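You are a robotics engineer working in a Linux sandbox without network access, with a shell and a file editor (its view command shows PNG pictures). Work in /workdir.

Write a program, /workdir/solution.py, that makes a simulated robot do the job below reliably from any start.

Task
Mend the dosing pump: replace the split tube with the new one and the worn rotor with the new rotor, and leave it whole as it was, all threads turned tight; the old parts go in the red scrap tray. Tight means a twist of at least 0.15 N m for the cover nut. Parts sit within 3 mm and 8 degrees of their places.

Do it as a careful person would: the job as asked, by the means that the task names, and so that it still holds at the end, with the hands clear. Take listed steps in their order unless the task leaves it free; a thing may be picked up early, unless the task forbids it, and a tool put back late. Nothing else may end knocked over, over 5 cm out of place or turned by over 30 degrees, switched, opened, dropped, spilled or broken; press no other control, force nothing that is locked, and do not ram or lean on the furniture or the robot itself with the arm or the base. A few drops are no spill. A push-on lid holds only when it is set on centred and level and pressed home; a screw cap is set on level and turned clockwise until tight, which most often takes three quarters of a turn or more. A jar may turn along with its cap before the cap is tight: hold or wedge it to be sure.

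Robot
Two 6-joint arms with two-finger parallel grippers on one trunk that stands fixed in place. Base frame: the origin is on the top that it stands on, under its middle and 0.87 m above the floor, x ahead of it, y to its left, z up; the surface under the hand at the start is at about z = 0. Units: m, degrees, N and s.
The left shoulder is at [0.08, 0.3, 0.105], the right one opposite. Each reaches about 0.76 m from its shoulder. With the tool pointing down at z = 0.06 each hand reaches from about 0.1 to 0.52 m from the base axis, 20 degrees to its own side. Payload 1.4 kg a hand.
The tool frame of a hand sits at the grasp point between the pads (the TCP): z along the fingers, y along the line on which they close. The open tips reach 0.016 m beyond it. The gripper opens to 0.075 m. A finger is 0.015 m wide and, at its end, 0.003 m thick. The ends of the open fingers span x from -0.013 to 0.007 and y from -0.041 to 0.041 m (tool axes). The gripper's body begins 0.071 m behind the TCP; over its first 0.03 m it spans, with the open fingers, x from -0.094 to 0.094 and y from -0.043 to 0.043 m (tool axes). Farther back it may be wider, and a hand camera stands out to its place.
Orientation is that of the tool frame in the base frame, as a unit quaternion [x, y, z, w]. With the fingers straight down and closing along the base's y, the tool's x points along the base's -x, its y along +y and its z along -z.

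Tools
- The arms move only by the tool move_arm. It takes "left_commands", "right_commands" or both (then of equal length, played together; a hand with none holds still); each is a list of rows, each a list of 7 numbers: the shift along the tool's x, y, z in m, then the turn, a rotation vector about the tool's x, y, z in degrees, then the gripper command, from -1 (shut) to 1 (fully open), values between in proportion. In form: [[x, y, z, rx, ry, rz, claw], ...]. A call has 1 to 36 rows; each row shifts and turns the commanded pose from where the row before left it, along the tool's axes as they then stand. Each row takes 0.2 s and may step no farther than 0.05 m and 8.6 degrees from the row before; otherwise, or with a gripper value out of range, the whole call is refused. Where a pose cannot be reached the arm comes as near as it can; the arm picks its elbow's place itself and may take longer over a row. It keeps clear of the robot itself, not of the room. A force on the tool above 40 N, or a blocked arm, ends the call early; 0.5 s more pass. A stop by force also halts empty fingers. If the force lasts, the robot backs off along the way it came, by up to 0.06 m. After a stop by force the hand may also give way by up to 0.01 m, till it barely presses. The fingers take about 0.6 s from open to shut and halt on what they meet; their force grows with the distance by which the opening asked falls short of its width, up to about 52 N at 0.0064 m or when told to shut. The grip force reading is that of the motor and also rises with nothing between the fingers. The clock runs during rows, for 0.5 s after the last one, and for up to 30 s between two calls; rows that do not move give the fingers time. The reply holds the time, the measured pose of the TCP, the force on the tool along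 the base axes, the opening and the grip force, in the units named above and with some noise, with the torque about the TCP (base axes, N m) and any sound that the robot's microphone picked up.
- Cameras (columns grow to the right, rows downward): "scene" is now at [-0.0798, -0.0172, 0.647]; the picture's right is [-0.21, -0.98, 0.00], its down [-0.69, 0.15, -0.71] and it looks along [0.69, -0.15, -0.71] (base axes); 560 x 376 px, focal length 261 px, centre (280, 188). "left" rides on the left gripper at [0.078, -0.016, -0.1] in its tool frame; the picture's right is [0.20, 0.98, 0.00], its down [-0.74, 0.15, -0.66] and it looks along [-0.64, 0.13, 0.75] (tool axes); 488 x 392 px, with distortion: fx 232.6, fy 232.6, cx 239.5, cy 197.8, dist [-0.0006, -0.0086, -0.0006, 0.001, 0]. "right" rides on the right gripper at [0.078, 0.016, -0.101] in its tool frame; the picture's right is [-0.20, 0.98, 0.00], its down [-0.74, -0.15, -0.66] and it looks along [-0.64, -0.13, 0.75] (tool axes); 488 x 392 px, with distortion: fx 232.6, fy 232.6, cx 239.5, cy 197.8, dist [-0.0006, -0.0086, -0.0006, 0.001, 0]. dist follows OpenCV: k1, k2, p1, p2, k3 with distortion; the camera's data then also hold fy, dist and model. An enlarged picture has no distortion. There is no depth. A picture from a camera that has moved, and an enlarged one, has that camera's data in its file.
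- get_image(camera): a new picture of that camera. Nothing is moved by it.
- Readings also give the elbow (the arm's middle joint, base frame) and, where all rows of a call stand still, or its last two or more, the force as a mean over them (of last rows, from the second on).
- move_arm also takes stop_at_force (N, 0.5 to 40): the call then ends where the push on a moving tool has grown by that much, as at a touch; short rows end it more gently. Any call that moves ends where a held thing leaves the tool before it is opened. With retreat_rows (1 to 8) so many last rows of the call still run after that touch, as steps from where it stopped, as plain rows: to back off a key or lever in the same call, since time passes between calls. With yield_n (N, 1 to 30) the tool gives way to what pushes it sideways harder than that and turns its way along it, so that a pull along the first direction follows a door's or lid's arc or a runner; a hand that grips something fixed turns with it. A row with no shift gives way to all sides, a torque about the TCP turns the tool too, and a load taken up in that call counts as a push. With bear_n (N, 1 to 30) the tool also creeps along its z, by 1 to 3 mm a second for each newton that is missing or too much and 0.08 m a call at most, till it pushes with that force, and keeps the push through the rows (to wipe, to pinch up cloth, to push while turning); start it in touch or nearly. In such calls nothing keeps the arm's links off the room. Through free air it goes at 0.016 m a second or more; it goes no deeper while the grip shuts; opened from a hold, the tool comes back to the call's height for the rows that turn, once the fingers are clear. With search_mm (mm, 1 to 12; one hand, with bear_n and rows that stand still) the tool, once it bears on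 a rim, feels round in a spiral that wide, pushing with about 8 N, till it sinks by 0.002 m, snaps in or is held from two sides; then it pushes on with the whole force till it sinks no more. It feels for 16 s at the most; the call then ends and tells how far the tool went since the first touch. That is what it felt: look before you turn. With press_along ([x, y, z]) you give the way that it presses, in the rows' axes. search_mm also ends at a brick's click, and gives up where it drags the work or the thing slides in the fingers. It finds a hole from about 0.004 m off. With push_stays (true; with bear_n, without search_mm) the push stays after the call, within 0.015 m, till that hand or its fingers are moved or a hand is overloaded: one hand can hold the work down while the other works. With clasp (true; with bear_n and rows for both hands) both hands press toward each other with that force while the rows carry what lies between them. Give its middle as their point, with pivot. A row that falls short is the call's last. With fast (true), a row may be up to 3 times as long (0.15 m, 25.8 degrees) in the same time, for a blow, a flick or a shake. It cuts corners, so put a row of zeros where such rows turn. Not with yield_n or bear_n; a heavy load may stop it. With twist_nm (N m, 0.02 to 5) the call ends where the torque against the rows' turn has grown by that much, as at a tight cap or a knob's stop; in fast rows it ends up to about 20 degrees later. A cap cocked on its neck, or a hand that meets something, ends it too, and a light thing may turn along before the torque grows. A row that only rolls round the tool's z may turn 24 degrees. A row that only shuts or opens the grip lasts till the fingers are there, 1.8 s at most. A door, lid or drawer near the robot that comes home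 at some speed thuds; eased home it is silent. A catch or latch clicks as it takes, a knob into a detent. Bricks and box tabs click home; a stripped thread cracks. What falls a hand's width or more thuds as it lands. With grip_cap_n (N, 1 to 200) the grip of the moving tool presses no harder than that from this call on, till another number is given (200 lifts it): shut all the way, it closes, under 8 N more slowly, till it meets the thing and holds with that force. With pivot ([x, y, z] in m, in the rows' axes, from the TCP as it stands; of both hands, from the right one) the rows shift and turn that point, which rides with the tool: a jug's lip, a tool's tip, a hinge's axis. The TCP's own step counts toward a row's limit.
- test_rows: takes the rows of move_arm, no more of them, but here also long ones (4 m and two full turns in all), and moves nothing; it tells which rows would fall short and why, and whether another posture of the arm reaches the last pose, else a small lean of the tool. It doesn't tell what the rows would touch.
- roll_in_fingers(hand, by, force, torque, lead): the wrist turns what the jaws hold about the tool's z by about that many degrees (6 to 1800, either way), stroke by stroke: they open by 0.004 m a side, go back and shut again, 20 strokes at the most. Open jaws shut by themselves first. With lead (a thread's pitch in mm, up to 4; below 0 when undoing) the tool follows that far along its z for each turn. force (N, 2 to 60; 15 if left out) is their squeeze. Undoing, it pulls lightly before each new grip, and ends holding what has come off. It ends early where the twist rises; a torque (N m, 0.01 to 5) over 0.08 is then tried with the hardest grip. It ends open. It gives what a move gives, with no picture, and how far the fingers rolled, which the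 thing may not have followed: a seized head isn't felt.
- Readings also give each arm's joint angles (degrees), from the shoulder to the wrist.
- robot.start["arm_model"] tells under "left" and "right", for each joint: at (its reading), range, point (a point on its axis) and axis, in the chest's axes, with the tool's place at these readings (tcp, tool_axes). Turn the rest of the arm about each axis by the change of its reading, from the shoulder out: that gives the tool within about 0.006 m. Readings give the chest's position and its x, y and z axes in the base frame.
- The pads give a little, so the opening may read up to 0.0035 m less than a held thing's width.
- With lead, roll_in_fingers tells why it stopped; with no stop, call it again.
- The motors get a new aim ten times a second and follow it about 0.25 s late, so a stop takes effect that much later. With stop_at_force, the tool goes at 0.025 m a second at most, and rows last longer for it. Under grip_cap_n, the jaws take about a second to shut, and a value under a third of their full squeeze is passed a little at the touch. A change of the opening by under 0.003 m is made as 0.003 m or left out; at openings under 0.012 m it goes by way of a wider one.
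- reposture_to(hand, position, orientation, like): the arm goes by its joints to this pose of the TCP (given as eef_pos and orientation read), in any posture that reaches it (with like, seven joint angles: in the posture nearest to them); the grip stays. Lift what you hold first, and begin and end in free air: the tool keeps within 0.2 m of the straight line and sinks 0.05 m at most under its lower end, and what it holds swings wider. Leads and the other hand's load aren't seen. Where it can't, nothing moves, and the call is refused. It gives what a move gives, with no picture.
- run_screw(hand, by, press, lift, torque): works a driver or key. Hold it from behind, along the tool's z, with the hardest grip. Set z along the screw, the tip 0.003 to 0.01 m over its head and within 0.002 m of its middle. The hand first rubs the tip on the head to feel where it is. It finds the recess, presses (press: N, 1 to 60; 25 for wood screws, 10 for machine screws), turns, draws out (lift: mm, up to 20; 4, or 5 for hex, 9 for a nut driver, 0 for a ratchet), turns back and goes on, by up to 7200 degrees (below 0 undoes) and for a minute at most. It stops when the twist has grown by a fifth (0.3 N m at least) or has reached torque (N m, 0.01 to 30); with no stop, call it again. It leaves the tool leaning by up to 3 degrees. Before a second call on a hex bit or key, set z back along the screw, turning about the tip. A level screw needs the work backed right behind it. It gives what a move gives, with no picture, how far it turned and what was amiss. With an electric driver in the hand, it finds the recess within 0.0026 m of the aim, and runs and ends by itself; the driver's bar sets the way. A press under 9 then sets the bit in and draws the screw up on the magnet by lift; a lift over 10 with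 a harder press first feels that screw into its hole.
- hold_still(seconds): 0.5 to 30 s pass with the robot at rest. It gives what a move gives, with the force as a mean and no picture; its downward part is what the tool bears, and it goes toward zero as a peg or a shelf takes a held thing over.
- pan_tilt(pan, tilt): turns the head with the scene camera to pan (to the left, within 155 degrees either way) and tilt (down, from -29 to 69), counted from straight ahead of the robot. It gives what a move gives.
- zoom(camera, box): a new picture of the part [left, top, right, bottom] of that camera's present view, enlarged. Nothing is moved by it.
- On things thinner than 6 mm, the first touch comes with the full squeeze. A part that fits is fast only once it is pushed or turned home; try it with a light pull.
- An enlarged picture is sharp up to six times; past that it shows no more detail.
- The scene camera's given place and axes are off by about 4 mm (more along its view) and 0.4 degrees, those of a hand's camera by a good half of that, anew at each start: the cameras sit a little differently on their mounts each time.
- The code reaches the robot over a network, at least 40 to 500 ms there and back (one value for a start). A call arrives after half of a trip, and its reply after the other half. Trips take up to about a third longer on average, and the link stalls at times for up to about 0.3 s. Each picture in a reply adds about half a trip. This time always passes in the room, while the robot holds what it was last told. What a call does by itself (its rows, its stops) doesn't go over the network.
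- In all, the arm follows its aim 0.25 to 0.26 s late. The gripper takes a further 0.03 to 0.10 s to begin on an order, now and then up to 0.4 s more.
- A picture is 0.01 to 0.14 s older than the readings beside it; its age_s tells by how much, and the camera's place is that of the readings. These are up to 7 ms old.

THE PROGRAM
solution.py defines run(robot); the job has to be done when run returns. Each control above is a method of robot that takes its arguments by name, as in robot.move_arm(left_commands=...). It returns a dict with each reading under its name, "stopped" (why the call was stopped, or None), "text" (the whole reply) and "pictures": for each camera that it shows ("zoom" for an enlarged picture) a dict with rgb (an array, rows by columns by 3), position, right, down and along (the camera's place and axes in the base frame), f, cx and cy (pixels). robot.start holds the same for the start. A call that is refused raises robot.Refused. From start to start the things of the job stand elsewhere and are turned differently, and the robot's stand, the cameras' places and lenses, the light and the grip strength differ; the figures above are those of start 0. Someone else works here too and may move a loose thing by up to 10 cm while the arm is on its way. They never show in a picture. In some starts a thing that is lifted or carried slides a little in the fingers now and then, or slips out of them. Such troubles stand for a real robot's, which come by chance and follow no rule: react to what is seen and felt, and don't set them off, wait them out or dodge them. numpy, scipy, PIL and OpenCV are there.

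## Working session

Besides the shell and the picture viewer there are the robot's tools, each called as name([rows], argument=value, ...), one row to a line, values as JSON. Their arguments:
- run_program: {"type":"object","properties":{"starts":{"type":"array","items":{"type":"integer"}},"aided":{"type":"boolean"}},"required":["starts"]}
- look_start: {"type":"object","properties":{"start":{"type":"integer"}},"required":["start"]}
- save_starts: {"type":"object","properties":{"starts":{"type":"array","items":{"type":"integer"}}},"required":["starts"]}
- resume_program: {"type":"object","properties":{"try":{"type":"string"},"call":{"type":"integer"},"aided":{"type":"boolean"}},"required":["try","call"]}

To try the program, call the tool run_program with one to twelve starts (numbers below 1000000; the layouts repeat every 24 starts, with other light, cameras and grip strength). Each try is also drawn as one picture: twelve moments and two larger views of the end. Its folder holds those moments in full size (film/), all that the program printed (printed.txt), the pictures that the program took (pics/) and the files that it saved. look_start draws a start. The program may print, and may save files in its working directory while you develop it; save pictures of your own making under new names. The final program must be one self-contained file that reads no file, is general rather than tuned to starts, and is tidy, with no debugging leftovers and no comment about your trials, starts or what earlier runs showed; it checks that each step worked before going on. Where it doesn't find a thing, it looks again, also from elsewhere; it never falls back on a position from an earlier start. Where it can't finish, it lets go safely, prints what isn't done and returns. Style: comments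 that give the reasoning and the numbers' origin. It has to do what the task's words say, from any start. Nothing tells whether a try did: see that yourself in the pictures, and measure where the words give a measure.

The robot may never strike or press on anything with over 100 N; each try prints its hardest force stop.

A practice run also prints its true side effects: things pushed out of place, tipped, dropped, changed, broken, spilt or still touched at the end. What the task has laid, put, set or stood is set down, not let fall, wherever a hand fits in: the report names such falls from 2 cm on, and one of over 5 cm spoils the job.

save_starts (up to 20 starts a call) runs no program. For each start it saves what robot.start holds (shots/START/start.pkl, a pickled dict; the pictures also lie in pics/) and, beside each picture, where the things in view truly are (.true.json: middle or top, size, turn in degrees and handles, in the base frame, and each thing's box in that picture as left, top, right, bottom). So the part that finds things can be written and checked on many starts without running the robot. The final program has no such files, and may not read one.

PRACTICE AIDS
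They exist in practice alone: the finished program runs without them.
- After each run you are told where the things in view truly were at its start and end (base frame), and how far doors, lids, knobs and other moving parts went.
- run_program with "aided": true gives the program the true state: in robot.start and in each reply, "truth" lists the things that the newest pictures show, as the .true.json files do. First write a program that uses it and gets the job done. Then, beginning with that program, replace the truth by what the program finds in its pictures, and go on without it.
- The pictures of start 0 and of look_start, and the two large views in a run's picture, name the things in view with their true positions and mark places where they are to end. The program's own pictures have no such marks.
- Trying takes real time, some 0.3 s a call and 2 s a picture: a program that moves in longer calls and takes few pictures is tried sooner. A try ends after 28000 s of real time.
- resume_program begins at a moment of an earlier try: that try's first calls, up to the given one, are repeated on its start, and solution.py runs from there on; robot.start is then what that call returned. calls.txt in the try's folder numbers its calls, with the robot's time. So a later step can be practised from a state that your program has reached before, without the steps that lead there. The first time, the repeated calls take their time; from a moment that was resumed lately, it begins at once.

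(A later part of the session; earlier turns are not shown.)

run_program(starts=[73,74,77,96,99,100,103,106], aided=true)

```text
start 73: the program ran to its end; ended at 675 s after 422 calls; force stops 0; side effects: none; picture: runs/024_start73/film.png
truly, at the start (base frame, m): dosing pump middle [0.364, -0.018, 0.051], turned -105.0 degrees; new tube middle [0.391, 0.214, 0.021], turned 144.0 degrees; new rotor middle [0.268, 0.255, 0.016], turned -53.0 degrees; pump cover middle [0.374, -0.02, 0.069], turned -105.0 degrees; cover nut middle [0.37, -0.019, 0.1], turned -105.0 degrees; split tube middle [0.354, -0.015, 0.063], turned -105.0 degrees; worn rotor middle [0.37, -0.019, 0.058], turned -105.0 degrees; red scrap tray top [0.399, -0.257, 0.004], turned -88.0 degrees; scrap tray middle [0.399, -0.257, 0.016], turned -88.0 degrees; spares tray middle [0.381, 0.252, 0.006], turned -97.0 degrees; pump leaflet middle [0.753, 0.066, 0.133], turned -108.0 degrees
truly, at the end (base frame, m): dosing pump middle [0.364, -0.018, 0.051], turned -105.0 degrees; new tube middle [0.391, 0.214, 0.021], turned 144.0 degrees; new rotor middle [0.268, 0.255, 0.016], turned -53.0 degrees; pump cover middle [0.374, -0.02, 0.069], turned -105.0 degrees; cover nut middle [0.415, -0.141, 0.009], turned 66.0 degrees; split tube middle [0.354, -0.015, 0.063], turned -105.0 degrees; worn rotor middle [0.37, -0.019, 0.058], turned -105.0 degrees; red scrap tray top [0.399, -0.257, 0.004], turned -88.0 degrees; spares tray middle [0.381, 0.252, 0.006], turned -97.0 degrees; scrap tray middle [0.399, -0.257, 0.016], turned -88.0 degrees

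start 74: the program ran to its end; ended at 961 s after 603 calls; force stops 1, the hardest at 41 N; side effects: none; picture: runs/024_start74/film.png
truly, at the start (base frame, m): dosing pump middle [0.311, -0.075, 0.051], turned -60.0 degrees; new tube middle [0.297, 0.185, 0.021], turned 11.0 degrees; new rotor middle [0.393, 0.165, 0.016], turned 39.0 degrees; pump cover middle [0.32, -0.069, 0.069], turned -60.0 degrees; cover nut middle [0.316, -0.072, 0.1], turned -60.0 degrees; split tube middle [0.302, -0.08, 0.063], turned -60.0 degrees; worn rotor middle [0.316, -0.072, 0.058], turned -60.0 degrees; red scrap tray top [0.468, -0.304, 0.004], turned -83.0 degrees; scrap tray middle [0.468, -0.304, 0.016], turned -83.0 degrees; spares tray middle [0.334, 0.211, 0.006], turned -94.0 degrees; pump leaflet middle [0.782, -0.102, 0.133], turned -78.0 degrees
truly, at the end (base frame, m): dosing pump middle [0.311, -0.074, 0.051], turned -60.0 degrees; new tube middle [0.303, -0.079, 0.063], turned -60.0 degrees; new rotor middle [0.316, -0.071, 0.058], turned -60.0 degrees; pump cover middle [0.321, -0.069, 0.069], turned -61.0 degrees; cover nut middle [0.316, -0.071, 0.1], turned 78.0 degrees; split tube middle [0.501, -0.302, 0.021], turned -83.0 degrees; worn rotor middle [0.41, -0.311, 0.016], turned 96.0 degrees; red scrap tray top [0.469, -0.304, 0.004], turned -83.0 degrees; spares tray middle [0.334, 0.211, 0.006], turned -94.0 degrees; scrap tray middle [0.469, -0.304, 0.016], turned -83.0 degrees

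start 77: the program ran to its end; ended at 854 s after 592 calls; force stops 0; side effects: none; picture: runs/024_start77/film.png
truly, at the start (base frame, m): dosing pump middle [0.222, -0.012, 0.051], turned -112.0 degrees; new tube middle [0.429, 0.31, 0.021], turned -176.0 degrees; new rotor middle [0.27, 0.202, 0.016], turned -55.0 degrees; pump cover middle [0.232, -0.016, 0.069], turned -112.0 degrees; cover nut middle [0.228, -0.014, 0.1], turned -112.0 degrees; split tube middle [0.213, -0.008, 0.063], turned -112.0 degrees; worn rotor middle [0.228, -0.014, 0.058], turned -112.0 degrees; red scrap tray top [0.486, -0.152, 0.004], turned -67.0 degrees; spares tray middle [0.335, 0.248, 0.006], turned -90.0 degrees; scrap tray middle [0.486, -0.152, 0.016], turned -67.0 degrees; pump leaflet middle [0.748, 0.1, 0.133], turned -94.0 degrees
truly, at the end (base frame, m): dosing pump middle [0.223, -0.012, 0.051], turned -113.0 degrees; new tube middle [0.214, -0.009, 0.063], turned -113.0 degrees; new rotor middle [0.228, -0.015, 0.058], turned -113.0 degrees; pump cover middle [0.233, -0.017, 0.069], turned -113.0 degrees; cover nut middle [0.228, -0.015, 0.1], turned -73.0 degrees; split tube middle [0.514, -0.144, 0.021], turned -54.0 degrees; worn rotor middle [0.432, -0.18, 0.016], turned 120.0 degrees; red scrap tray top [0.486, -0.152, 0.004], turned -67.0 degrees; spares tray middle [0.335, 0.248, 0.006], turned -90.0 degrees; scrap tray middle [0.486, -0.152, 0.016], turned -67.0 degrees

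start 96: the program ran to its end; ended at 504 s after 337 calls; force stops 0; side effects: none; picture: runs/024_start96/film.png
truly, at the start (base frame, m): dosing pump middle [0.334, -0.061, 0.051], turned -63.0 degrees; new tube middle [0.363, 0.189, 0.021], turned -17.0 degrees; new rotor middle [0.267, 0.274, 0.016], turned -123.0 degrees; pump cover middle [0.344, -0.056, 0.069], turned -63.0 degrees; cover nut middle [0.34, -0.058, 0.1], turned -63.0 degrees; split tube middle [0.325, -0.066, 0.063], turned -63.0 degrees; worn rotor middle [0.34, -0.058, 0.058], turned -63.0 degrees; red scrap tray top [0.435, -0.29, 0.004], turned -107.0 degrees; scrap tray middle [0.435, -0.29, 0.016], turned -107.0 degrees; spares tray middle [0.347, 0.194, 0.006], turned -91.0 degrees; pump leaflet middle [0.772, 0.038, 0.133], turned -103.0 degrees
truly, at the end (base frame, m): dosing pump middle [0.334, -0.061, 0.051], turned -63.0 degrees; new tube middle [0.325, -0.065, 0.063], turned -63.0 degrees; new rotor middle [0.314, 0.215, 0.014], turned -155.0 degrees; pump cover middle [0.532, -0.138, 0.023], turned -93.0 degrees; cover nut middle [0.279, -0.217, 0.009], turned 48.0 degrees; split tube middle [0.405, -0.282, 0.021], turned 71.0 degrees; worn rotor middle [0.491, -0.307, 0.016], turned 69.0 degrees; red scrap tray top [0.435, -0.291, 0.004], turned -107.0 degrees; scrap tray middle [0.435, -0.291, 0.016], turned -107.0 degrees; spares tray middle [0.347, 0.194, 0.006], turned -91.0 degrees

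start 99: the program ran to its end; ended at 717 s after 490 calls; force stops 0; side effects: pump tube old was dropped, not set down; picture: runs/024_start99/film.png
truly, at the start (base frame, m): dosing pump middle [0.364, -0.062, 0.051], turned -93.0 degrees; new tube middle [0.391, 0.171, 0.021], turned 32.0 degrees; new rotor middle [0.422, 0.291, 0.016], turned 155.0 degrees; pump cover middle [0.374, -0.063, 0.069], turned -93.0 degrees; cover nut middle [0.37, -0.063, 0.1], turned -93.0 degrees; split tube middle [0.353, -0.062, 0.063], turned -93.0 degrees; worn rotor middle [0.37, -0.063, 0.058], turned -93.0 degrees; red scrap tray top [0.436, -0.287, 0.004], turned -88.0 degrees; scrap tray middle [0.436, -0.287, 0.016], turned -88.0 degrees; spares tray middle [0.346, 0.201, 0.006], turned -98.0 degrees; pump leaflet middle [0.698, 0.022, 0.133], turned -95.0 degrees
truly, at the end (base frame, m): dosing pump middle [0.364, -0.062, 0.051], turned -93.0 degrees; new tube middle [0.353, -0.061, 0.063], turned -94.0 degrees; new rotor middle [0.414, 0.234, 0.014], turned 163.0 degrees; pump cover middle [0.23, -0.17, 0.023], turned -93.0 degrees; cover nut middle [0.28, -0.238, 0.009], turned 29.0 degrees; split tube middle [0.469, -0.296, 0.021], turned -92.0 degrees; worn rotor middle [0.387, -0.263, 0.016], turned -75.0 degrees; red scrap tray top [0.436, -0.287, 0.004], turned -88.0 degrees; scrap tray middle [0.436, -0.287, 0.016], turned -88.0 degrees; spares tray middle [0.346, 0.201, 0.006], turned -98.0 degrees

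start 100: the program ran to its end; ended at 950 s after 607 calls; force stops 0; side effects: none; picture: runs/024_start100/film.png
truly, at the start (base frame, m): dosing pump middle [0.275, -0.027, 0.051], turned -119.0 degrees; new tube middle [0.376, 0.24, 0.021], turned 33.0 degrees; new rotor middle [0.282, 0.341, 0.016], turned 8.0 degrees; pump cover middle [0.284, -0.033, 0.069], turned -119.0 degrees; cover nut middle [0.28, -0.03, 0.1], turned -119.0 degrees; split tube middle [0.266, -0.022, 0.063], turned -119.0 degrees; worn rotor middle [0.28, -0.03, 0.058], turned -119.0 degrees; red scrap tray top [0.389, -0.263, 0.004], turned -79.0 degrees; scrap tray middle [0.389, -0.263, 0.016], turned -79.0 degrees; spares tray middle [0.31, 0.241, 0.006], turned -81.0 degrees; pump leaflet middle [0.756, -0.059, 0.133], turned -72.0 degrees
truly, at the end (base frame, m): dosing pump middle [0.275, -0.027, 0.051], turned -119.0 degrees; new tube middle [0.267, -0.023, 0.063], turned -119.0 degrees; new rotor middle [0.28, -0.03, 0.058], turned 61.0 degrees; pump cover middle [0.284, -0.032, 0.069], turned -119.0 degrees; cover nut middle [0.28, -0.03, 0.1], turned 173.0 degrees; split tube middle [0.361, -0.271, 0.021], turned 111.0 degrees; worn rotor middle [0.449, -0.252, 0.016], turned 102.0 degrees; red scrap tray top [0.389, -0.263, 0.004], turned -79.0 degrees; scrap tray middle [0.389, -0.263, 0.016], turned -79.0 degrees; spares tray middle [0.31, 0.241, 0.006], turned -81.0 degrees

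start 103: the program ran to its end; ended at 178 s after 109 calls; force stops 0; side effects: none; picture: runs/024_start103/film.png
truly, at the start (base frame, m): dosing pump middle [0.224, -0.065, 0.051], turned -55.0 degrees; new tube middle [0.399, 0.257, 0.021], turned 65.0 degrees; new rotor middle [0.286, 0.168, 0.016], turned -136.0 degrees; pump cover middle [0.233, -0.059, 0.069], turned -55.0 degrees; cover nut middle [0.229, -0.062, 0.1], turned -55.0 degrees; split tube middle [0.216, -0.071, 0.063], turned -55.0 degrees; worn rotor middle [0.229, -0.062, 0.058], turned -55.0 degrees; red scrap tray top [0.415, -0.283, 0.004], turned -94.0 degrees; scrap tray middle [0.415, -0.283, 0.016], turned -94.0 degrees; spares tray middle [0.368, 0.212, 0.006], turned -91.0 degrees; pump leaflet middle [0.669, -0.135, 0.133], turned -89.0 degrees
truly, at the end (base frame, m): dosing pump middle [0.223, -0.065, 0.051], turned -56.0 degrees; new tube middle [0.399, 0.257, 0.021], turned 65.0 degrees; new rotor middle [0.286, 0.168, 0.016], turned -136.0 degrees; pump cover middle [0.231, -0.059, 0.069], turned -56.0 degrees; cover nut middle [0.316, -0.201, 0.041], turned 93.0 degrees; split tube middle [0.214, -0.071, 0.063], turned -56.0 degrees; worn rotor middle [0.227, -0.062, 0.058], turned -56.0 degrees; red scrap tray top [0.415, -0.283, 0.004], turned -94.0 degrees; scrap tray middle [0.415, -0.283, 0.016], turned -94.0 degrees; spares tray middle [0.368, 0.212, 0.006], turned -91.0 degrees

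start 106: the program ran to its end; ended at 430 s after 269 calls; force stops 0; side effects: none; picture: runs/024_start106/film.png
truly, at the start (base frame, m): dosing pump middle [0.391, -0.026, 0.051], turned -70.0 degrees; new tube middle [0.349, 0.217, 0.021], turned 57.0 degrees; new rotor middle [0.477, 0.201, 0.016], turned 110.0 degrees; pump cover middle [0.401, -0.022, 0.069], turned -70.0 degrees; cover nut middle [0.396, -0.023, 0.1], turned -70.0 degrees; split tube middle [0.381, -0.029, 0.063], turned -70.0 degrees; worn rotor middle [0.396, -0.023, 0.058], turned -70.0 degrees; red scrap tray top [0.345, -0.255, 0.004], turned -79.0 degrees; spares tray middle [0.378, 0.231, 0.006], turned -84.0 degrees; scrap tray middle [0.345, -0.255, 0.016], turned -79.0 degrees; pump leaflet middle [0.717, 0.068, 0.133], turned -101.0 degrees
truly, at the end (base frame, m): dosing pump middle [0.391, -0.025, 0.051], turned -70.0 degrees; new tube middle [0.349, 0.217, 0.021], turned 57.0 degrees; new rotor middle [0.477, 0.201, 0.016], turned 110.0 degrees; pump cover middle [0.4, -0.021, 0.069], turned -70.0 degrees; cover nut middle [0.467, -0.118, 0.014], turned -4.0 degrees; split tube middle [0.381, -0.029, 0.063], turned -70.0 degrees; worn rotor middle [0.396, -0.023, 0.058], turned -70.0 degrees; red scrap tray top [0.346, -0.256, 0.004], turned -80.0 degrees; scrap tray middle [0.346, -0.256, 0.016], turned -80.0 degrees; spares tray middle [0.378, 0.231, 0.006], turned -84.0 degrees
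```

```bash
cd /workdir; python3 tools/sum.py 24 12; wc -l src/*.py exp/*.py
```

```text
73 | catches  | low {'sight cover nut': 0.47} | stops 0 cinch 0 0.00
      270 call 159 move_arm STOP
      274 LOST cover nut ([0.415, -0.141, 0.009], 66.0, 180)
      274 MISSED cover nut check_load < carry < set_down < move < put_aside ([0.415, -0.141, 0.009], 66.0, 180)
      305 MISSED cover nut sight < reach_round < move < set_upright < put_aside ([0.415, -0.141, 0.009], 66.0, 180)
      344 MISSED cover nut sight < reach_round < move < set_upright < put_aside ([0.415, -0.141, 0.009], 66.0, 180)
      378 MISSED cover nut sight < reach_round < move < set_upright < put_aside ([0.415, -0.141, 0.009], 66.0, 180)
      416 MISSED cover nut sight < reach_round < move < set_upright < put_aside ([0.415, -0.141, 0.009], 66.0, 180)
      452 MISSED cover nut sight < reach_round < move < set_upright < put_aside ([0.415, -0.141, 0.009], 66.0, 180)
      489 MISSED cover nut sight < reach_round < move < set_upright < put_aside ([0.415, -0.141, 0.009], 66.0, 180)
      522 MISSED cover nut sight < reach_round < move < set_upright < put_aside ([0.415, -0.141, 0.009], 66.0, 180)
      558 MISSED cover nut sight < reach_round < move < set_upright < put_aside ([0.415, -0.141, 0.009], 66.0, 180)
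      593 MISSED cover nut sight < reach_round < move < set_upright < put_aside ([0.415, -0.141, 0.009], 66.0, 180)
74 | catches nut>6:4 | low {'sight cover nut': 0.55} | stops 1 cinch 5 0.56
      194 call 104 move_arm STOP
      194 LOST cover nut ([0.334, -0.385, 0.014], -31.0, 90)
      194 MISSED cover nut check_load < carry < set_down < move < put_aside ([0.334, -0.385, 0.014], -31.0, 90)
      248 call 139 move_arm STOP stopped in row 3 (right hand): the force on the tool passed its limit at 41 N (the read
      255 MISSED cover nut set_upright < put_aside ([0.296, -0.31, 0.009], -47.0, 0)
      490 call 297 move_arm STOP
      490 LOST new tube ([0.296, 0.185, 0.021], 11.0, 0)
      490 MISSED new tube check_load < take < move < put_in ([0.296, 0.185, 0.021], 11.0, 0)
      642 seated new rotor 1.6 1.4 -1.5 3.1 -2.1 -0.2
77 | catches  | low  | stops 1 cinch 8 0.57
      179 SLID cover nut -0. 0.3 -4. -0.4 0.1 -0. 
      290 call 209 move_arm STOP
      290 LOST split tube ([0.242, -0.008, 0.077], -107.0, 0)
      290 MISSED split tube check_load < carry < set_down < <lambda> < move < scrap ([0.242, -0.008, 0.077], -107.0, 0)
      399 call 270 move_arm STOP
      399 LOST new tube ([0.301, 0.078, 0.025], -135.0, 3)
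      399 MISSED new tube check_load < carry < lower_in < insert < move < put_in ([0.301, 0.078, 0.025], -135.0, 3)
      515 call 357 move_arm STOP
      515 LOST new rotor ([0.269, 0.199, 0.016], -55.0, 0)
      515 MISSED new rotor check_load < take < move < put_in ([0.269, 0.199, 0.016], -55.0, 0)
96 | catches  | low  | stops 0 cinch 0 0.00
      181 SLID cover nut -0.4 -0.4 -4.2 -0.1 0.3 0. 
      299 call 200 move_arm STOP
      299 LOST split tube ([0.36, -0.172, 0.039], 28.0, 20)
      299 MISSED split tube check_load < carry < set_down < <lambda> < move < scrap ([0.36, -0.172, 0.039], 28.0, 20)
      473 call 330 move_arm STOP
      473 LOST new rotor ([0.314, 0.215, 0.014], -155.0, 90)
      473 MISSED new rotor check_load < carry < lower_in < insert < move < put_in ([0.314, 0.215, 0.014], -155.0, 90)
      478 CRASH move:1395 < set_upright:1433 < put_in:1455 < <lambda>:1469 < attempt:1408 < main:1552 < run:1522 Trouble('the new rotor is o
99 | catches tube>0:29 | low  | stops 0 cinch 0 0.00
      182 call 106 move_arm STOP
      188 LOST cover nut ([0.384, -0.3, 0.013], 24.0, 0)
      188 MISSED cover nut check_load < carry < set_down < move < put_aside ([0.384, -0.3, 0.013], 24.0, 0)
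      302 call 199 move_arm STOP
      302 LOST worn rotor ([0.429, -0.167, 0.012], 165.0, 0)
      302 MISSED worn rotor check_load < carry < set_down < <lambda> < move < scrap ([0.429, -0.167, 0.012], 165.0, 0)
      386 call 253 move_arm STOP
      386 LOST split tube ([0.469, -0.296, 0.021], -92.0, 0)
      386 MISSED split tube check_load < carry < set_down < <lambda> < move < scrap ([0.469, -0.296, 0.021], -92.0, 0)
      456 call 284 move_arm STOP
      456 LOST new tube ([0.387, 0.058, 0.037], -38.0, 22)
      456 MISSED new tube check_load < carry < lower_in < insert < move < put_in ([0.387, 0.058, 0.037], -38.0, 22)
100 | catches cover>0:8 | low {'sight split tube': 0.6} | stops 1 cinch 6 0.52
      171 call 103 move_arm STOP
      176 LOST cover nut ([0.341, -0.123, 0.009], 48.0, 0)
      176 MISSED cover nut check_load < carry < set_down < move < put_aside ([0.341, -0.123, 0.009], 48.0, 0)
      220 MISSED None reach_round < move < put_aside None
      246 MISSED None reach_round < move < put_aside None
      398 call 242 move_arm STOP
      398 LOST split tube ([0.307, -0.07, 0.073], -82.0, 18)
      398 MISSED split tube check_load < carry < set_down < <lambda> < move < scrap ([0.307, -0.07, 0.073], -82.0, 18)
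      730 MISSED None reach_round < move None
103 | catches  | low  | stops 0 cinch 0 0.00
      147 call 100 move_arm STOP
      151 LOST cover nut ([0.316, -0.201, 0.041], 93.0, 0)
      151 MISSED cover nut check_load < carry < set_down < move < put_aside ([0.316, -0.201, 0.041], 93.0, 0)
      160 CRASH move:1395 < set_upright:1433 < put_aside:1441 < <lambda>:1464 < attempt:1408 < main:1552 < run:1522 Trouble('the cover nut i
106 | catches  | low {'sight cover nut': 0.0} | stops 0 cinch 0 0.00
      241 call 155 move_arm STOP
      241 LOST cover nut ([0.473, -0.184, 0.009], -153.0, 180)
      241 MISSED cover nut check_load < carry < set_down < move < put_aside ([0.473, -0.184, 0.009], -153.0, 180)
      244 call 157 move_arm right hand out of reach, approached as far as the arm can: row 7 (row 7: joint 4 at its end 
      via nut
      275 MISSED None reach_round < move < set_upright < put_aside None
      via nut
      381 MISSED cover nut sight < set_down < move < set_upright < put_aside ([0.467, -0.118, 0.014], -4.0, 90)
      410 MISSED cover nut sight < reach_round < move < set_upright < put_aside ([0.467, -0.118, 0.014], -4.0, 90)
      420 CRASH move:1395 < set_upright:1433 < put_aside:1441 < <lambda>:1464 < attempt:1408 < main:1552 < run:1522 Trouble('the cover nut i
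   64 src/a_geom.py
   71 src/b_solids.py
   75 src/c_models.py
  232 src/d_fit.py
  220 src/e_arm.py
  161 src/f_things.py
  649 src/g_job.py
   40 exp/base.py
   54 exp/dev.py
   27 exp/e1.py
   14 exp/e2.py
   11 exp/e3.py
   11 exp/e4.py
   25 exp/e5.py
   16 exp/e6.py
   74 exp/e7.py
   11 exp/e8.py
   28 exp/kin.py
   11 exp/lk.py
   26 exp/main.py
   36 exp/mv.py
 1856 total
```

```bash
cd /workdir; cat src/g_job.py
```

```text
# ----------------------------------------------------------------------------------------------
# The job.
# ----------------------------------------------------------------------------------------------

class Missed(Exception):
    """A step went wrong in a way that a fresh look at that thing, if one is named, and a new try can mend."""

    def __init__(self, thing=None):
        super().__init__()
        self.thing = thing


PINCH = 0.008  # the pads hold a thing this far beyond the TCP
NUT_PINCH = (0, 0, 11)
STUD_TOP = 0.102
ABOVE_ALL = 0.12  # the whole pump is 0.109 high
LEANS = (0, 6, 12, 18, 24, 30, -8, -16)
# Points on the gripper's body and on its camera, in the tool frame.
BULK = np.array([*product((-45, 0, 45), range(-90, 91, 30), (-68,)), *product((60, 96), (-35, 0, 35), (-80, -125))]) * MM
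TIPS = corners(fingers(0.02, '')[1:])  # the fingers open 10 mm to either side of what they take
TIPPED = 60  # a thing that is tilted less than this can be taken and put down as if it stood
# The reading of the twist includes about 0.1 N m of the wrist's friction, so this leaves twice the
# 0.15 N m that are asked for. From 0.65 N m on the whole pump would turn on the bench.
TIGHT = 0.45


def pinch(point, facing, roll=0):
    """A point of a thing (mm), with the y axis along which the fingers close on it."""
    return shift(*np.array(point) * MM) @ turn('x', roll) @ turn('z', facing)


def grasp_of(thing, hold, lean, attitude=np.eye(4)):
    """The hand's pose in the frame of a thing that lies in this attitude; the tips stay 4 mm off the ground."""
    up = attitude[2, :3]
    if tilt(attitude) > TIPPED:
        lean += heading((up @ hold[:3, 2], -up @ hold[:3, 0]))
    grasp = hold @ turn('y', -lean) @ DOWN @ shift(z=-PINCH)
    return shift(*up * max(0.0, 0.004 + (thing.points @ up).min() - (moved(grasp, TIPS) @ up).min())) @ grasp


class Job:
    def __init__(self, robot):
        self.robot = robot
        self.head = Eye(robot, 'scene')
        self.right, self.left = self.arms = Arm(robot, 'right'), Arm(robot, 'left')
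        # The tube has 1 mm of play. It passes the top of the wall, 13 mm up, held back from it, and
        # then slides down against the wall to pass the ribs behind its bar, 8 mm up.
        by_tab = dict(rolls=(0, 166), gates=((19, -1.3), (10, 0.2)),
                      holds=[(pinch((0, -51.5, 27), facing), 26 if facing % 180 else 11) for facing in (0, 180, 90, 270)])
        # The shaft's square begins 22 mm up. A rotor that has fallen over is taken by its ends or faces.
        by_hub = dict(period=180, rolls=(0, 90, -90, 180), gates=((27, 0),),
                      holds=[(pinch((0, 0, 17), facing), 51 if facing % 180 else 20) for facing in (0, 180, 90, 270)]
                      + [(pinch((0, 0, 12), facing, 90), 24) for facing in (0, 180)])
        self.pump = Thing('dosing pump', PUMP, 'blue', 0.25)
        self.tray = Thing('scrap tray', TRAY, 'red', 0.3, period=180)
        self.new_tube = Thing('new tube', NEW_TUBE, 'pale', 0.04, **by_tab)
        self.old_tube = Thing('split tube', OLD_TUBE, 'orange', 0.04, **by_tab)
        self.new_rotor = Thing('new rotor', NEW_ROTOR, 'orange', 0.07, **by_hub)
        self.old_rotor = Thing('worn rotor', OLD_ROTOR, 'black', 0.07, **by_hub)
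        # The cover's hole meets the stud 28 mm up and its skirt the wall 13 mm up; the nut meets the stud 11 mm up.
        self.cover = Thing('pump cover', COVER, 'blue', 0.06, rolls=(0, 180), gates=((34, 0), (18, 0)),
                           holds=[(pinch((0, 0, 41.5), 90 + turned), 38) for turned in sorted(range(-160, 181, 20), key=abs)])
        self.nut = Thing('cover nut', NUT, 'black', 0.05, period=10, rolls=(0, 90, -90, 180), seat=NUT_SEAT, gates=((17, 0),),
                         holds=[(pinch(NUT_PINCH, facing), 29) for facing in range(0, 360, 18)]
                         + [(pinch((0, 0, 9), facing, 90), 18) for facing in (0, 180)])
        self.things = (self.pump, self.tray, self.new_tube, self.old_tube, self.new_rotor, self.old_rotor, self.cover,
                       self.nut)
        self.fitted = {thing: thing.seat for thing in (self.old_tube, self.old_rotor, self.cover, self.nut)}
        self.ready = set()
        self.before = None  # the bench as it was at first
        self.shunned = []  # poses of a hand at which its arm was blocked

    # Looking ----------------------------------------------------------------------------------

    def assembly(self, but=None):
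        return PUMP + [solid for thing, seat in self.fitted.items() if thing is not but
                       for solid in placed(thing.solids, seat)]

    def holder(self, thing):
        return next((arm for arm in self.arms if arm.load is thing), None)

    def where(self, thing):
        arm = self.holder(thing)
        if arm:
            return arm.hand @ arm.hold
        return self.pump.place @ self.fitted[thing] if thing in self.fitted else thing.place

    def loose(self, *but):
        """The things that lie on the bench, as far as they have been found."""
        return [thing for thing in self.things
                if thing.place is not None and thing not in (*self.fitted, *but) and not self.holder(thing)]

    def park(self, arm):
        """Beside the bench, out of the head's view and of the other arm's way."""
        facing = 40 * np.sign(arm.foot[1])
        rest = hand_at(arm.foot * (1, 1, 0) + moved(turn('z', facing), (0.26, 0, 0.16)), facing, 12)
        if apart(arm.hand, rest)[0] > 0.03:
            arm.travel(rest, ABOVE_ALL)

    def find(self, thing):
        """Search with the head, then with each hand from its side of the bench, to see behind things."""
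        for eye in (self.head, *self.arms):
            for arm in self.arms:
                self.park(arm)
            if eye in self.arms:
                side = np.sign(eye.foot[1])
                eye.travel(eye.aloft(hand_at((0.38, 0.22 * side, 0), -75 * side), 0.17), ABOVE_ALL)
            astray = thing.holds and thing.place is not None
            place, share = search(eye, thing, self.assembly() if thing is self.pump else thing.solids,
                                  self.before if astray and eye is self.head else None, self.pump.place if astray else None,
                                  [moved(other.place, other.middle) for other in self.loose(thing, self.tray, self.pump)] if astray else [])
            if share > 0.5:
                thing.place = place
                return
        raise Trouble('the %s is not to be found' % thing.name)

    def sight_pump(self, arm, reach=0.004):
        """Learn from the pump where the hand truly is."""
        place, share = arm.look(self.assembly(), self.pump.place, arm.carried(), reach, (6, 6, 6, 15, 15, 15))
        say('pump', share, six(inverse(self.pump.place) @ place))
        if share < 0.5:
            raise Missed(self.pump)
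        arm.is_at(self.pump.place @ inverse(place) @ arm.hand)

    def sight(self, arm, thing, reach=0.004):
        """Renew where a thing is for this hand."""
        if thing in self.fitted:
            return self.sight_pump(arm, reach)
        place, share = arm.look(thing.solids, thing.place, arm.carried(), reach, (2, 2, 8, 15, 15, 6))
        say('sight', thing.name, share, six(inverse(thing.place) @ place))
        if share < 0.5:
            raise Missed(thing)
        thing.place = place

    def sight_load(self, arm):
        """Renew how the thing sits in the fingers, as it may have slid."""
        self.check_load(arm)
        guess = arm.hand @ arm.hold
        place, share = arm.look(arm.load.solids, guess, [(self.assembly(), self.pump.place)], 0.004, (1, 1, 1, 2, 2, 2))
        say('load', arm.load.name, share, six(inverse(guess) @ place))
        if share > 0.45:
            arm.hold = inverse(arm.hand) @ place

    def check_seated(self, arm, thing):
        """Look at a fitted part by itself. If it isn't home, note how it sits and have it taken again."""
        self.sight_pump(arm)
        others = [(self.assembly(thing), self.pump.place)]
        place, share = arm.look(thing.solids, self.where(thing), others, 0.004, (0.5, 0.5, 2, 2, 2, 4))
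        distance, angle = apart(self.where(thing), place)
        say('seated', thing.name, share, six(inverse(self.where(thing)) @ place), truth(thing.name), truth('dosing pump'))
        if share > 0.5 and (distance > 0.003 or angle > 6):
            self.fitted[thing] = inverse(self.pump.place) @ place
            raise Missed()

    def get_ready(self, arm):
        """Clear the way for an arm; the first time, it also checks its camera and its readings."""
        self.park(self.left if arm is self.right else self.right)
        if arm in self.ready:
            return
        axis = self.pump.place[:3, 3]
        for aside in (0, 35, -35):
            arm.travel(arm.aloft(hand_at(axis, arm.bearing(axis) + aside), 0.14), 0.135)
            if arm.calibrate():
                break
        self.sight_pump(arm, 0.03)
        self.ready.add(arm)

    # Planning ---------------------------------------------------------------------------------

    def attitude(self, thing):
        """How a thing is to be put down: upright, unless it is tipped over."""
        place = self.where(thing)
        return place if tilt(place) > TIPPED else turn('z', heading(place[:3, 0]))

    def free_spots(self, thing, near, attitude):
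        """Places on the bare bench with room for a thing, turned any way about z, the best first."""
        for arm in self.arms:
            self.park(arm)
        overview = self.head.photo(OVERVIEW, 0.03)
        bare = bare_bench(overview)
        if thing in self.loose():
            bare |= covered(overview, thing.body(), 0.012)
        for other in self.loose(thing):
            bare &= 1 - covered(overview, other.body() * (1, 1, 0), 0)
        free = cv2.distanceTransform(np.pad(bare, 1), cv2.DIST_L2, 5)[1:-1, 1:-1] * CELL
        way = np.linalg.norm(BENCH - near[:2], axis=2)
        spots = []
        for turned in range(-150, 181, 30):
            lying = thing.lying(turn('z', turned) @ attitude)
            shape = np.zeros((61, 61), np.uint8)
            cv2.fillConvexPoly(shape, cv2.convexHull(np.int32(moved(lying, thing.points)[:, 1::-1] / CELL + 30.5)), 1)
            room = cv2.erode(free, shape)
            # 3 cm all round is plenty, and wider stretches are better kept for what comes later.
            cost = np.maximum(6 * (0.03 - room), 0.7 * (room - 0.03)) + abs(turned) / 3000 + way / 3
            cost[room < 0.008] = np.inf
            for _ in range(12):
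                if np.isfinite(cost.min()):
                    spot = BENCH[np.unravel_index(cost.argmin(), cost.shape)]
                    spots.append((cost.min(), shift(*spot) @ lying))
                    cost[np.linalg.norm(BENCH - spot, axis=2) < 0.04] = np.inf
        return [spot for _, spot in sorted(spots, key=lambda one: one[0])]

    def scrap_spots(self, thing):
        """Places on the scrap tray's floor, which is 4 mm up, those with most room round them first."""
        others = [moved(inverse(self.tray.place), other.body())[:, :2] for other in self.loose(thing, self.tray, self.pump)]
        spots, lying = [], thing.lying(self.attitude(thing))
        for x, y, yaw in product((-0.03, 0, 0.03), np.arange(-0.075, 0.076, 0.015), range(0, 360, 30)):
            spot = shift(x, y, 0.004) @ turn('z', yaw) @ lying
            rim = cv2.convexHull(moved(spot, thing.points)[:, :2].astype(np.float32))
            room = (TRAY_FLOOR - np.abs(rim[:, 0])).min()
            for point in np.vstack([*others, (1, 1)])[::15]:
                room = min(room, -cv2.pointPolygonTest(rim, tuple(map(float, point)), True))
            # The rotor goes first, and to one end, which leaves room for the tube.
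            if room > 0.006 and (thing is self.old_tube or abs(y) > 0.055):
                spots.append((room, self.tray.place @ spot))
        return [spot for _, spot in sorted(spots, key=lambda one: -one[0])]

    def seats(self, thing):
        return [self.pump.place @ thing.seat @ turn('z', yaw) for yaw in range(0, 360, thing.period)]

    def headroom(self, place):
        """How far a thing has to go straight up from a place: off the stud, or over the tray's rim."""
        if np.linalg.norm((place - self.pump.place)[:2, 3]) < 0.02:
            return max(STUD_TOP + 0.006 - place[2, 3], 0.01)
        return 0.045

    def serves(self, thing, place, arm, grasp, width):
        """Whether an arm can take or leave a thing there with that grasp, and touch nothing else."""
        hand = place @ grasp
        body, tips = moved(hand, BULK), moved(hand, TIPS + np.sign(TIPS) * (0, width / 2, 0))
        # The hand keeps off the bench, the arm's own foot and the leaflet that stands at the far side.
        if body[:, 2].min() < 0.02 or np.linalg.norm((body - arm.foot)[:, :2], axis=1).min() < 0.075 \
                or body[:, 0].max() > 0.6 or abs(hand[2, 1]) > 0.6:
            return False
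        if any(np.all(np.less(apart(hand, other), (0.03, 10))) for other in self.shunned):
            return False
        for other in {*self.loose(), *self.fitted} - {thing}:
            back = inverse(self.where(other))
            if other.hull.gap(moved(back, body)).min() < 0.004:
                return False
            in_tray = other is self.tray and self.in_tray(thing, place)
            if not in_tray and other.hull.gap(moved(back, tips)).min() < MM \
                    and min(solid.gap(moved(back, tips)).min() for solid in other.solids) < MM:
                return False
        return arm.spare(hand, shift(z=self.headroom(place)) @ hand) > 4

    def in_tray(self, thing, place):
        return np.all(np.abs(moved(inverse(self.tray.place) @ place, thing.points)[:, :2]) < TRAY_FLOOR + 0.01)

    def grasps(self, thing, places, leans):
        """Each arm, grasp and width that serve at one of some like places: the nearer arm and the least lean first."""
        arms = sorted(self.arms, key=lambda arm: np.linalg.norm(places[0][:3, 3] - arm.foot))
        ways = [(arm, grasp_of(thing, hold, lean, places[0]), width * MM)
                for arm, lean, (hold, width) in product(arms, leans, thing.holds)]
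        return [way for way in ways if any(self.serves(thing, place, *way) for place in places)]

    def plan(self, thing, ways, goals):
        """The first of these ways that serves at a goal too, and that goal; None if there is none."""
        for first in range(0, len(goals), 12):
            for way, goal in product(ways, goals[first:first + 12]):
                if self.serves(thing, goal, *way):
                    return *way, goal
        return None

    # Taking and leaving -----------------------------------------------------------------------

    def reach_round(self, arm, thing, grasp, width):
        """Bring the open fingers round a thing, looking again on the way down."""
        self.get_ready(arm)
< truncated lines 272-355 >
...le(self.over_seat(arm, seat, height), 0.5 * MM)
            if np.hypot(*off[:2, 3]) < 0.0015 and apart(off, np.eye(4))[1] < 1:
                break

    def sink(self, arm, seat, height):
        """Ease the load down to a height above its seat. True if it got there.

        Each step aims 4 mm lower, about 3 N for these soft arms, and adds sideways what the last one
        missed. A load that is caught would stick if it were dragged, so it hops from try to try, along
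        a spiral of up to 2.5 mm and turned to and fro by up to 3.5 degrees.
        """
        trim, caught = np.zeros(2), 0
        level = self.off_seat(arm, seat)[2, 3]
        while caught < 30:
            far = np.sqrt(caught / 30)
            aside = 0.0025 * far * np.array([np.cos(caught * 0.9), np.sin(caught * 0.9)])
            target = self.over_seat(arm, shift(*aside) @ seat, max(level - 0.004, height - 0.002) - 0.003 * far)
            target[:3, :3] = turn('z', 3.5 * far * np.sin(caught * 2))[:3, :3] @ target[:3, :3]
            hop = [0.007 + 0.003 * far] * 2 if caught > 1 else []
            arm.play([arm.as_read(shift(*trim, up) @ target) for up in (*hop, 0)])
            self.check_load(arm)
            trim = np.clip(trim + (target - arm.hand)[:2, 3], -0.005, 0.005)
            now = self.off_seat(arm, seat)[2, 3]
            say('  sink', caught, six(self.off_seat(arm, seat)), trim * 1000, arm.force)
            if now < height + 0.002:
                say('sunk', height, caught)
                return True
            level, caught = (now, 0) if now < level - 0.001 else (level, caught + 1)
        say('CAUGHT', height, level)
        return False

    def lower_in(self, arm, seat, end=0.0):
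        """From above the stud through each gate down to end, above the seat. True if it got there."""
        thing = arm.load
        over = self.headroom(self.pump.place @ seat)
        self.carry(arm, self.pump.place @ shift(z=over) @ seat)
        if over > thing.gates[0, 0] + 0.01:
            self.line_up(arm, seat, over)
            arm.line(self.over_seat(arm, seat, thing.gates[0, 0]), step=0.005)
        for (gate, back), below in zip(thing.gates, [*thing.gates[1:, 0], end]):
            self.line_up(arm, shift(y=back) @ seat, gate)
            if not self.sink(arm, shift(y=back) @ seat, below):
                return False
        return True

    def insert(self, arm, goal):
        thing, seat = arm.load, inverse(self.pump.place) @ goal
        if not self.lower_in(arm, seat):
            raise Missed()
        arm.line(shift(z=-0.008) @ arm.as_true(arm.aim), step=0.004)  # press it home with about 7 N
        self.let_go(arm)
        self.fitted[thing] = seat
        self.check_seated(arm, thing)

    # The nut ----------------------------------------------------------------------------------

    def turner(self):
        """The arm nearer to the pump; in doubt the one on the scrap tray's side, where the bench is free."""
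        between = 0.75 * self.pump.place[:3, 3] + 0.25 * self.tray.place[:3, 3]
        return min(self.arms, key=lambda arm: np.linalg.norm(between - arm.foot))

    def nut_grasp(self, facing, lean):
        return grasp_of(self.nut, pinch(NUT_PINCH, facing), lean)

    def on_nut(self, facing, lean, height):
        return self.pump.place @ NUT_SEAT @ shift(z=height) @ self.nut_grasp(facing, lean)

    def stroke(self, arm):
        """The lean, and the first and last heading, of the longest anticlockwise turn that the wrist allows.

        The nut stands up to 7 mm above its seat while it turns, and is tried by a pull at the last heading.
        """
        ahead = arm.bearing(self.pump.place[:3, 3]) - heading(self.pump.place[:3, 0])
        options = []
        for lean in range(0, 26, 4):
            back, on = (list(takewhile(lambda facing: arm.spare(self.on_nut(facing, lean, height)) > 4,
                                       ahead + side * np.arange(4, 113, 8))) for side, height in ((-1, 0.008), (1, 0.022)))
            options.append((lean, min(back, default=ahead), max(on, default=ahead)))
        return max(options, key=lambda option: option[2] - option[1] - 1.6 * option[0])

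    def nut_height(self):
        return self.fitted[self.nut][2, 3] - NUT_SEAT[2, 3]

    def facing(self, arm, lean, first, last):
        """The hand's present heading on the nut, counted like those of the stroke."""
        middle = (first + last) / 2
        return middle + wrap(heading((inverse(self.pump.place) @ arm.hand)[:3, 1]) - 90 - middle)

    def arc(self, arm, stroke, end, step):
        """Steps round the nut from the present heading to end."""
        start = self.facing(arm, *stroke)
        return [arm.as_read(self.on_nut(facing, stroke[0], self.nut_height()))
                for facing in np.linspace(start, end, int(abs(end - start) / step) + 2)[1:]]

    def turned_nut(self, degrees):
        """Keep count of how high the nut stands: its thread rises 1 mm in a turn."""
        self.fitted[self.nut] = NUT_SEAT @ shift(z=np.clip(self.nut_height() + degrees / 360 * MM, 0, 0.007))

    def reach_nut(self, arm):
        self.get_ready(arm)
        lean, first, last = stroke = self.stroke(arm)
        say('stroke', lean, last - first)
        self.reach_round(arm, self.nut, self.nut_grasp((first + last) / 2, lean), 0.029)
        return stroke

    def grip_nut(self, arm, stroke, facing, look):
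        """Open, go round to a heading and shut there. The pump creeps a little, so look at times."""
        arm.play([0.044, *self.arc(arm, stroke, facing, 20)], fast=True)
        for higher in (0, 0.002, 0.004):  # too low, the fingers shut on the cover's knob
            if look or higher:
                self.sight_pump(arm)
            arm.settle(self.on_nut(facing, stroke[0], self.nut_height() + higher), 0.0012)
            if abs(arm.grip(0) - 0.029) < 0.004:
                return
            say('MISSED grip', arm.width)
            arm.grip(0.044)
        raise Missed(self.pump)

    def comes_off(self, arm):
        """Try the nut by aiming 10 mm higher, which the soft arm turns into a pull of 7 N at most.

        The arm's give can look like a rise, so a likely one is pulled farther and measured against the pump.
        """
        level, start = arm.reading[2, 3], shift(z=arm.lag()) @ arm.aim
        arm.play([shift(z=0.005) @ start, shift(z=0.01) @ start])
        say('pull', arm.reading[2, 3] - level, arm.width, truth('cover nut'), truth('dosing pump'))
        if arm.reading[2, 3] - level > 0.0035:
            arm.play([shift(z=0.014) @ start])
            self.sight_pump(arm)
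            height = self.off_seat(arm, NUT_SEAT)[2, 3]
            say('PULLED', height, truth('cover nut'), truth('dosing pump'))
            if height > 0.0115:
                return True
        arm.play([shift(z=0.005) @ start, start])
        return False

    def unscrew(self, arm):
        lean, first, last = stroke = self.reach_nut(arm)
        arm.hold = inverse(self.nut_grasp(last, lean))
        for count in range(30):
            self.grip_nut(arm, stroke, first, count % 3 == 0)
            self.turned_nut(last - first)
            arm.play(self.arc(arm, stroke, last, 16), fast=True)
            if self.comes_off(arm):
                del self.fitted[self.nut]
                arm.load, arm.bite = self.nut, 0.029
                return self.check_load(arm)
        raise Trouble('the nut does not come off')

    def start_thread(self, arm, goal):
        """Set the nut on the stud, 6 mm above its seat, and turn it under a light push until it holds."""
        lean, first, last = self.stroke(arm)
        seats = [NUT_SEAT @ turn('z', facing - heading(inverse(arm.hold)[:3, 1]) + 90)
                 for facing in np.arange(last, first - 1, -8)]
        if not self.lower_in(arm, seats[0], 0.006):
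            raise Missed()
        arm.line(self.over_seat(arm, seats[0], 0.001))
        arm.play([arm.as_read(self.over_seat(arm, seat, 0.001)) for seat in seats[1:]], twist_nm=TIGHT)
        self.check_load(arm)
        if self.comes_off(arm):
            raise Missed()
        self.let_go(arm)
        self.fitted[self.nut] = NUT_SEAT @ shift(z=0.006)

    def turn_in(self, arm, stroke):
        """One clockwise stroke. Where it meets resistance it goes on by 3 degrees at a time, reading
        the twist at rest, since a stop on torque can come from friction too. True once the nut is tight."""
        lean, first, last = stroke
        self.turned_nut(first - last)
        while self.facing(arm, *stroke) > first + 10:
            if not arm.play(self.arc(arm, stroke, first, 8), twist_nm=0.25)['stopped']:
                break
            for step in self.arc(arm, stroke, first, 3)[:16]:
                arm.play([step])
                say('cinch', arm.twist, truth('cover nut'), truth('dosing pump'))
                if arm.twist > TIGHT:
                    return True
        return False

    def tighten(self):
        arm = self.turner()
        stroke = self.reach_nut(arm)
        for count in range(30):
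            self.grip_nut(arm, stroke, stroke[2], count % 3 == 0)
            tight = self.turn_in(arm, stroke)
            say('tighten', count, arm.twist, arm.width, truth('cover nut'), truth('dosing pump'))
            if tight:
                self.fitted[self.nut] = NUT_SEAT
                arm.grip(0.044)
                arm.line(shift(z=0.025) @ arm.hand)
                return self.check_seated(arm, self.nut)
        raise Trouble('the nut does not get tight')

    # The steps --------------------------------------------------------------------------------

    def move(self, thing, goals, finish, leans=LEANS):
        """Take a thing, unless it is held, to one of the places that goals() lists, and finish there."""
        for _ in range(3):
            aims, arm = goals(), self.holder(thing)
            ways = [(arm, inverse(arm.hold), arm.bite)] if arm else self.grasps(thing, [self.where(thing)], leans)
            plan, leave = self.plan(thing, ways, aims), finish
            if plan is None and aims:
                # The wrist can't turn that far or the arm can't reach: set it down between and take it anew.
                onward = self.grasps(thing, aims[:12], leans)
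                stops = [stop for stop in self.free_spots(thing, moved(self.where(thing), thing.middle), self.attitude(thing))
                         if self.plan(thing, onward, [stop])]
                plan, leave = self.plan(thing, ways, stops), self.set_down
            if plan is None:
                break
            arm, grasp, width, goal = plan
            say('plan', thing.name, arm.name, round(heading(grasp[:3, 1]) - 90), round(180 - tilt(self.where(thing) @ grasp)), round(180 - tilt(goal @ grasp)), width, six(goal), leave is finish)
            if arm.load is None:
                self.reach_round(arm, thing, grasp, width)
                self.take(arm, thing, grasp, width)
            leave(arm, goal)
            if leave is finish:
                return
        raise Trouble('the %s is out of reach' % thing.name)

    def back_off(self, arm):
        """Open fingers that carry nothing, and rise straight up clear of everything."""
        if arm.load is None and arm.jaw == 0:
            arm.grip(min(OPEN, arm.width + 0.016))
        rise = STUD_TOP + 0.006 - moved(arm.hand, arm.lowest())[:, 2].min()
        if rise > 0:
            arm.line(shift(z=rise) @ arm.hand, step=0.006)

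    def attempt(self, step):
        for _ in range(12):
            try:
                return step()
            except Missed as missed:
                say('MISSED', missed.thing and missed.thing.name, ' < '.join(f.name for f in __import__('traceback').extract_tb(sys.exc_info()[2])[:1:-1]), missed.thing and truth(missed.thing.name))
                for arm in self.arms:
                    self.back_off(arm)
                if missed.thing:
                    self.find(self.pump if missed.thing in self.fitted else missed.thing)
        raise Trouble('it went wrong again and again')

    def survey(self):
        toward = np.array([*BENCH.mean((0, 1)), 0]) - self.head.camera()[:3, 3]
        self.robot.pan_tilt(pan=heading(toward), tilt=heading((np.hypot(*toward[:2]), -toward[2])))
        self.head.wide = Picture(self.robot.get_image(camera='scene')['pictures']['scene'])
        for thing in (self.pump, self.tray, self.new_tube, self.new_rotor):
            self.find(thing)
        self.before = self.head.photo(OVERVIEW, 0.03)

    def set_upright(self, thing):
        """Roll a thing that has fallen over by leaning the hand one way to take it and the other to leave it.

        The hand's body allows 75 degrees, and the thing drops the rest of a quarter turn by itself.
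        """
        place = self.where(thing)
        if tilt(place) > TIPPED:
            rolled = min((place @ turn('x', roll) for roll in (75, -75)), key=tilt)
            self.move(thing, lambda: self.free_spots(thing, moved(place, thing.middle), rolled), self.set_down,
                      (0, 12, -12, 24, -25, 32, -38, -50))
            raise Missed(thing)

    def put_aside(self, thing):
        """The handiest place for what comes off the pump is 18 cm beside it, toward the arm that works there."""
        if thing is self.nut and thing in self.fitted:
            self.unscrew(self.turner())
        self.set_upright(thing)
        beside = self.pump.place[:3, 3] + (0, np.copysign(0.18, self.turner().foot[1]), 0)
        self.move(thing, lambda: self.free_spots(thing, beside, self.attitude(thing)), self.set_down)

    def scrapped(self, thing):
        return thing in self.loose() and self.in_tray(thing, thing.place)

    def scrap(self, thing):
        if not self.scrapped(thing):
            self.move(thing, lambda: self.scrap_spots(thing), lambda arm, goal: self.set_down(arm, goal, self.tray))
        if not self.scrapped(thing):
            raise Missed(thing)

    def put_in(self, thing):
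        self.set_upright(thing)
        self.move(thing, lambda: self.seats(thing), self.insert)

    def put_nut_on(self):
        self.set_upright(self.nut)
        self.move(self.nut, lambda: self.seats(self.nut), self.start_thread, [self.stroke(self.turner())[0]])

    def steps(self):
        return [('look over the bench', self.survey),
                ('take the nut off', lambda: self.put_aside(self.nut)),
                ('take the cover off', lambda: self.put_aside(self.cover)),
                ('scrap the worn rotor', lambda: self.scrap(self.old_rotor)),
                ('scrap the split tube', lambda: self.scrap(self.old_tube)),
                ('fit the new tube', lambda: self.put_in(self.new_tube)),
                ('fit the new rotor', lambda: self.put_in(self.new_rotor)),
                ('put the cover on', lambda: self.put_in(self.cover)),
                ('put the nut on', self.put_nut_on),
                ('tighten the nut', self.tighten)]
```

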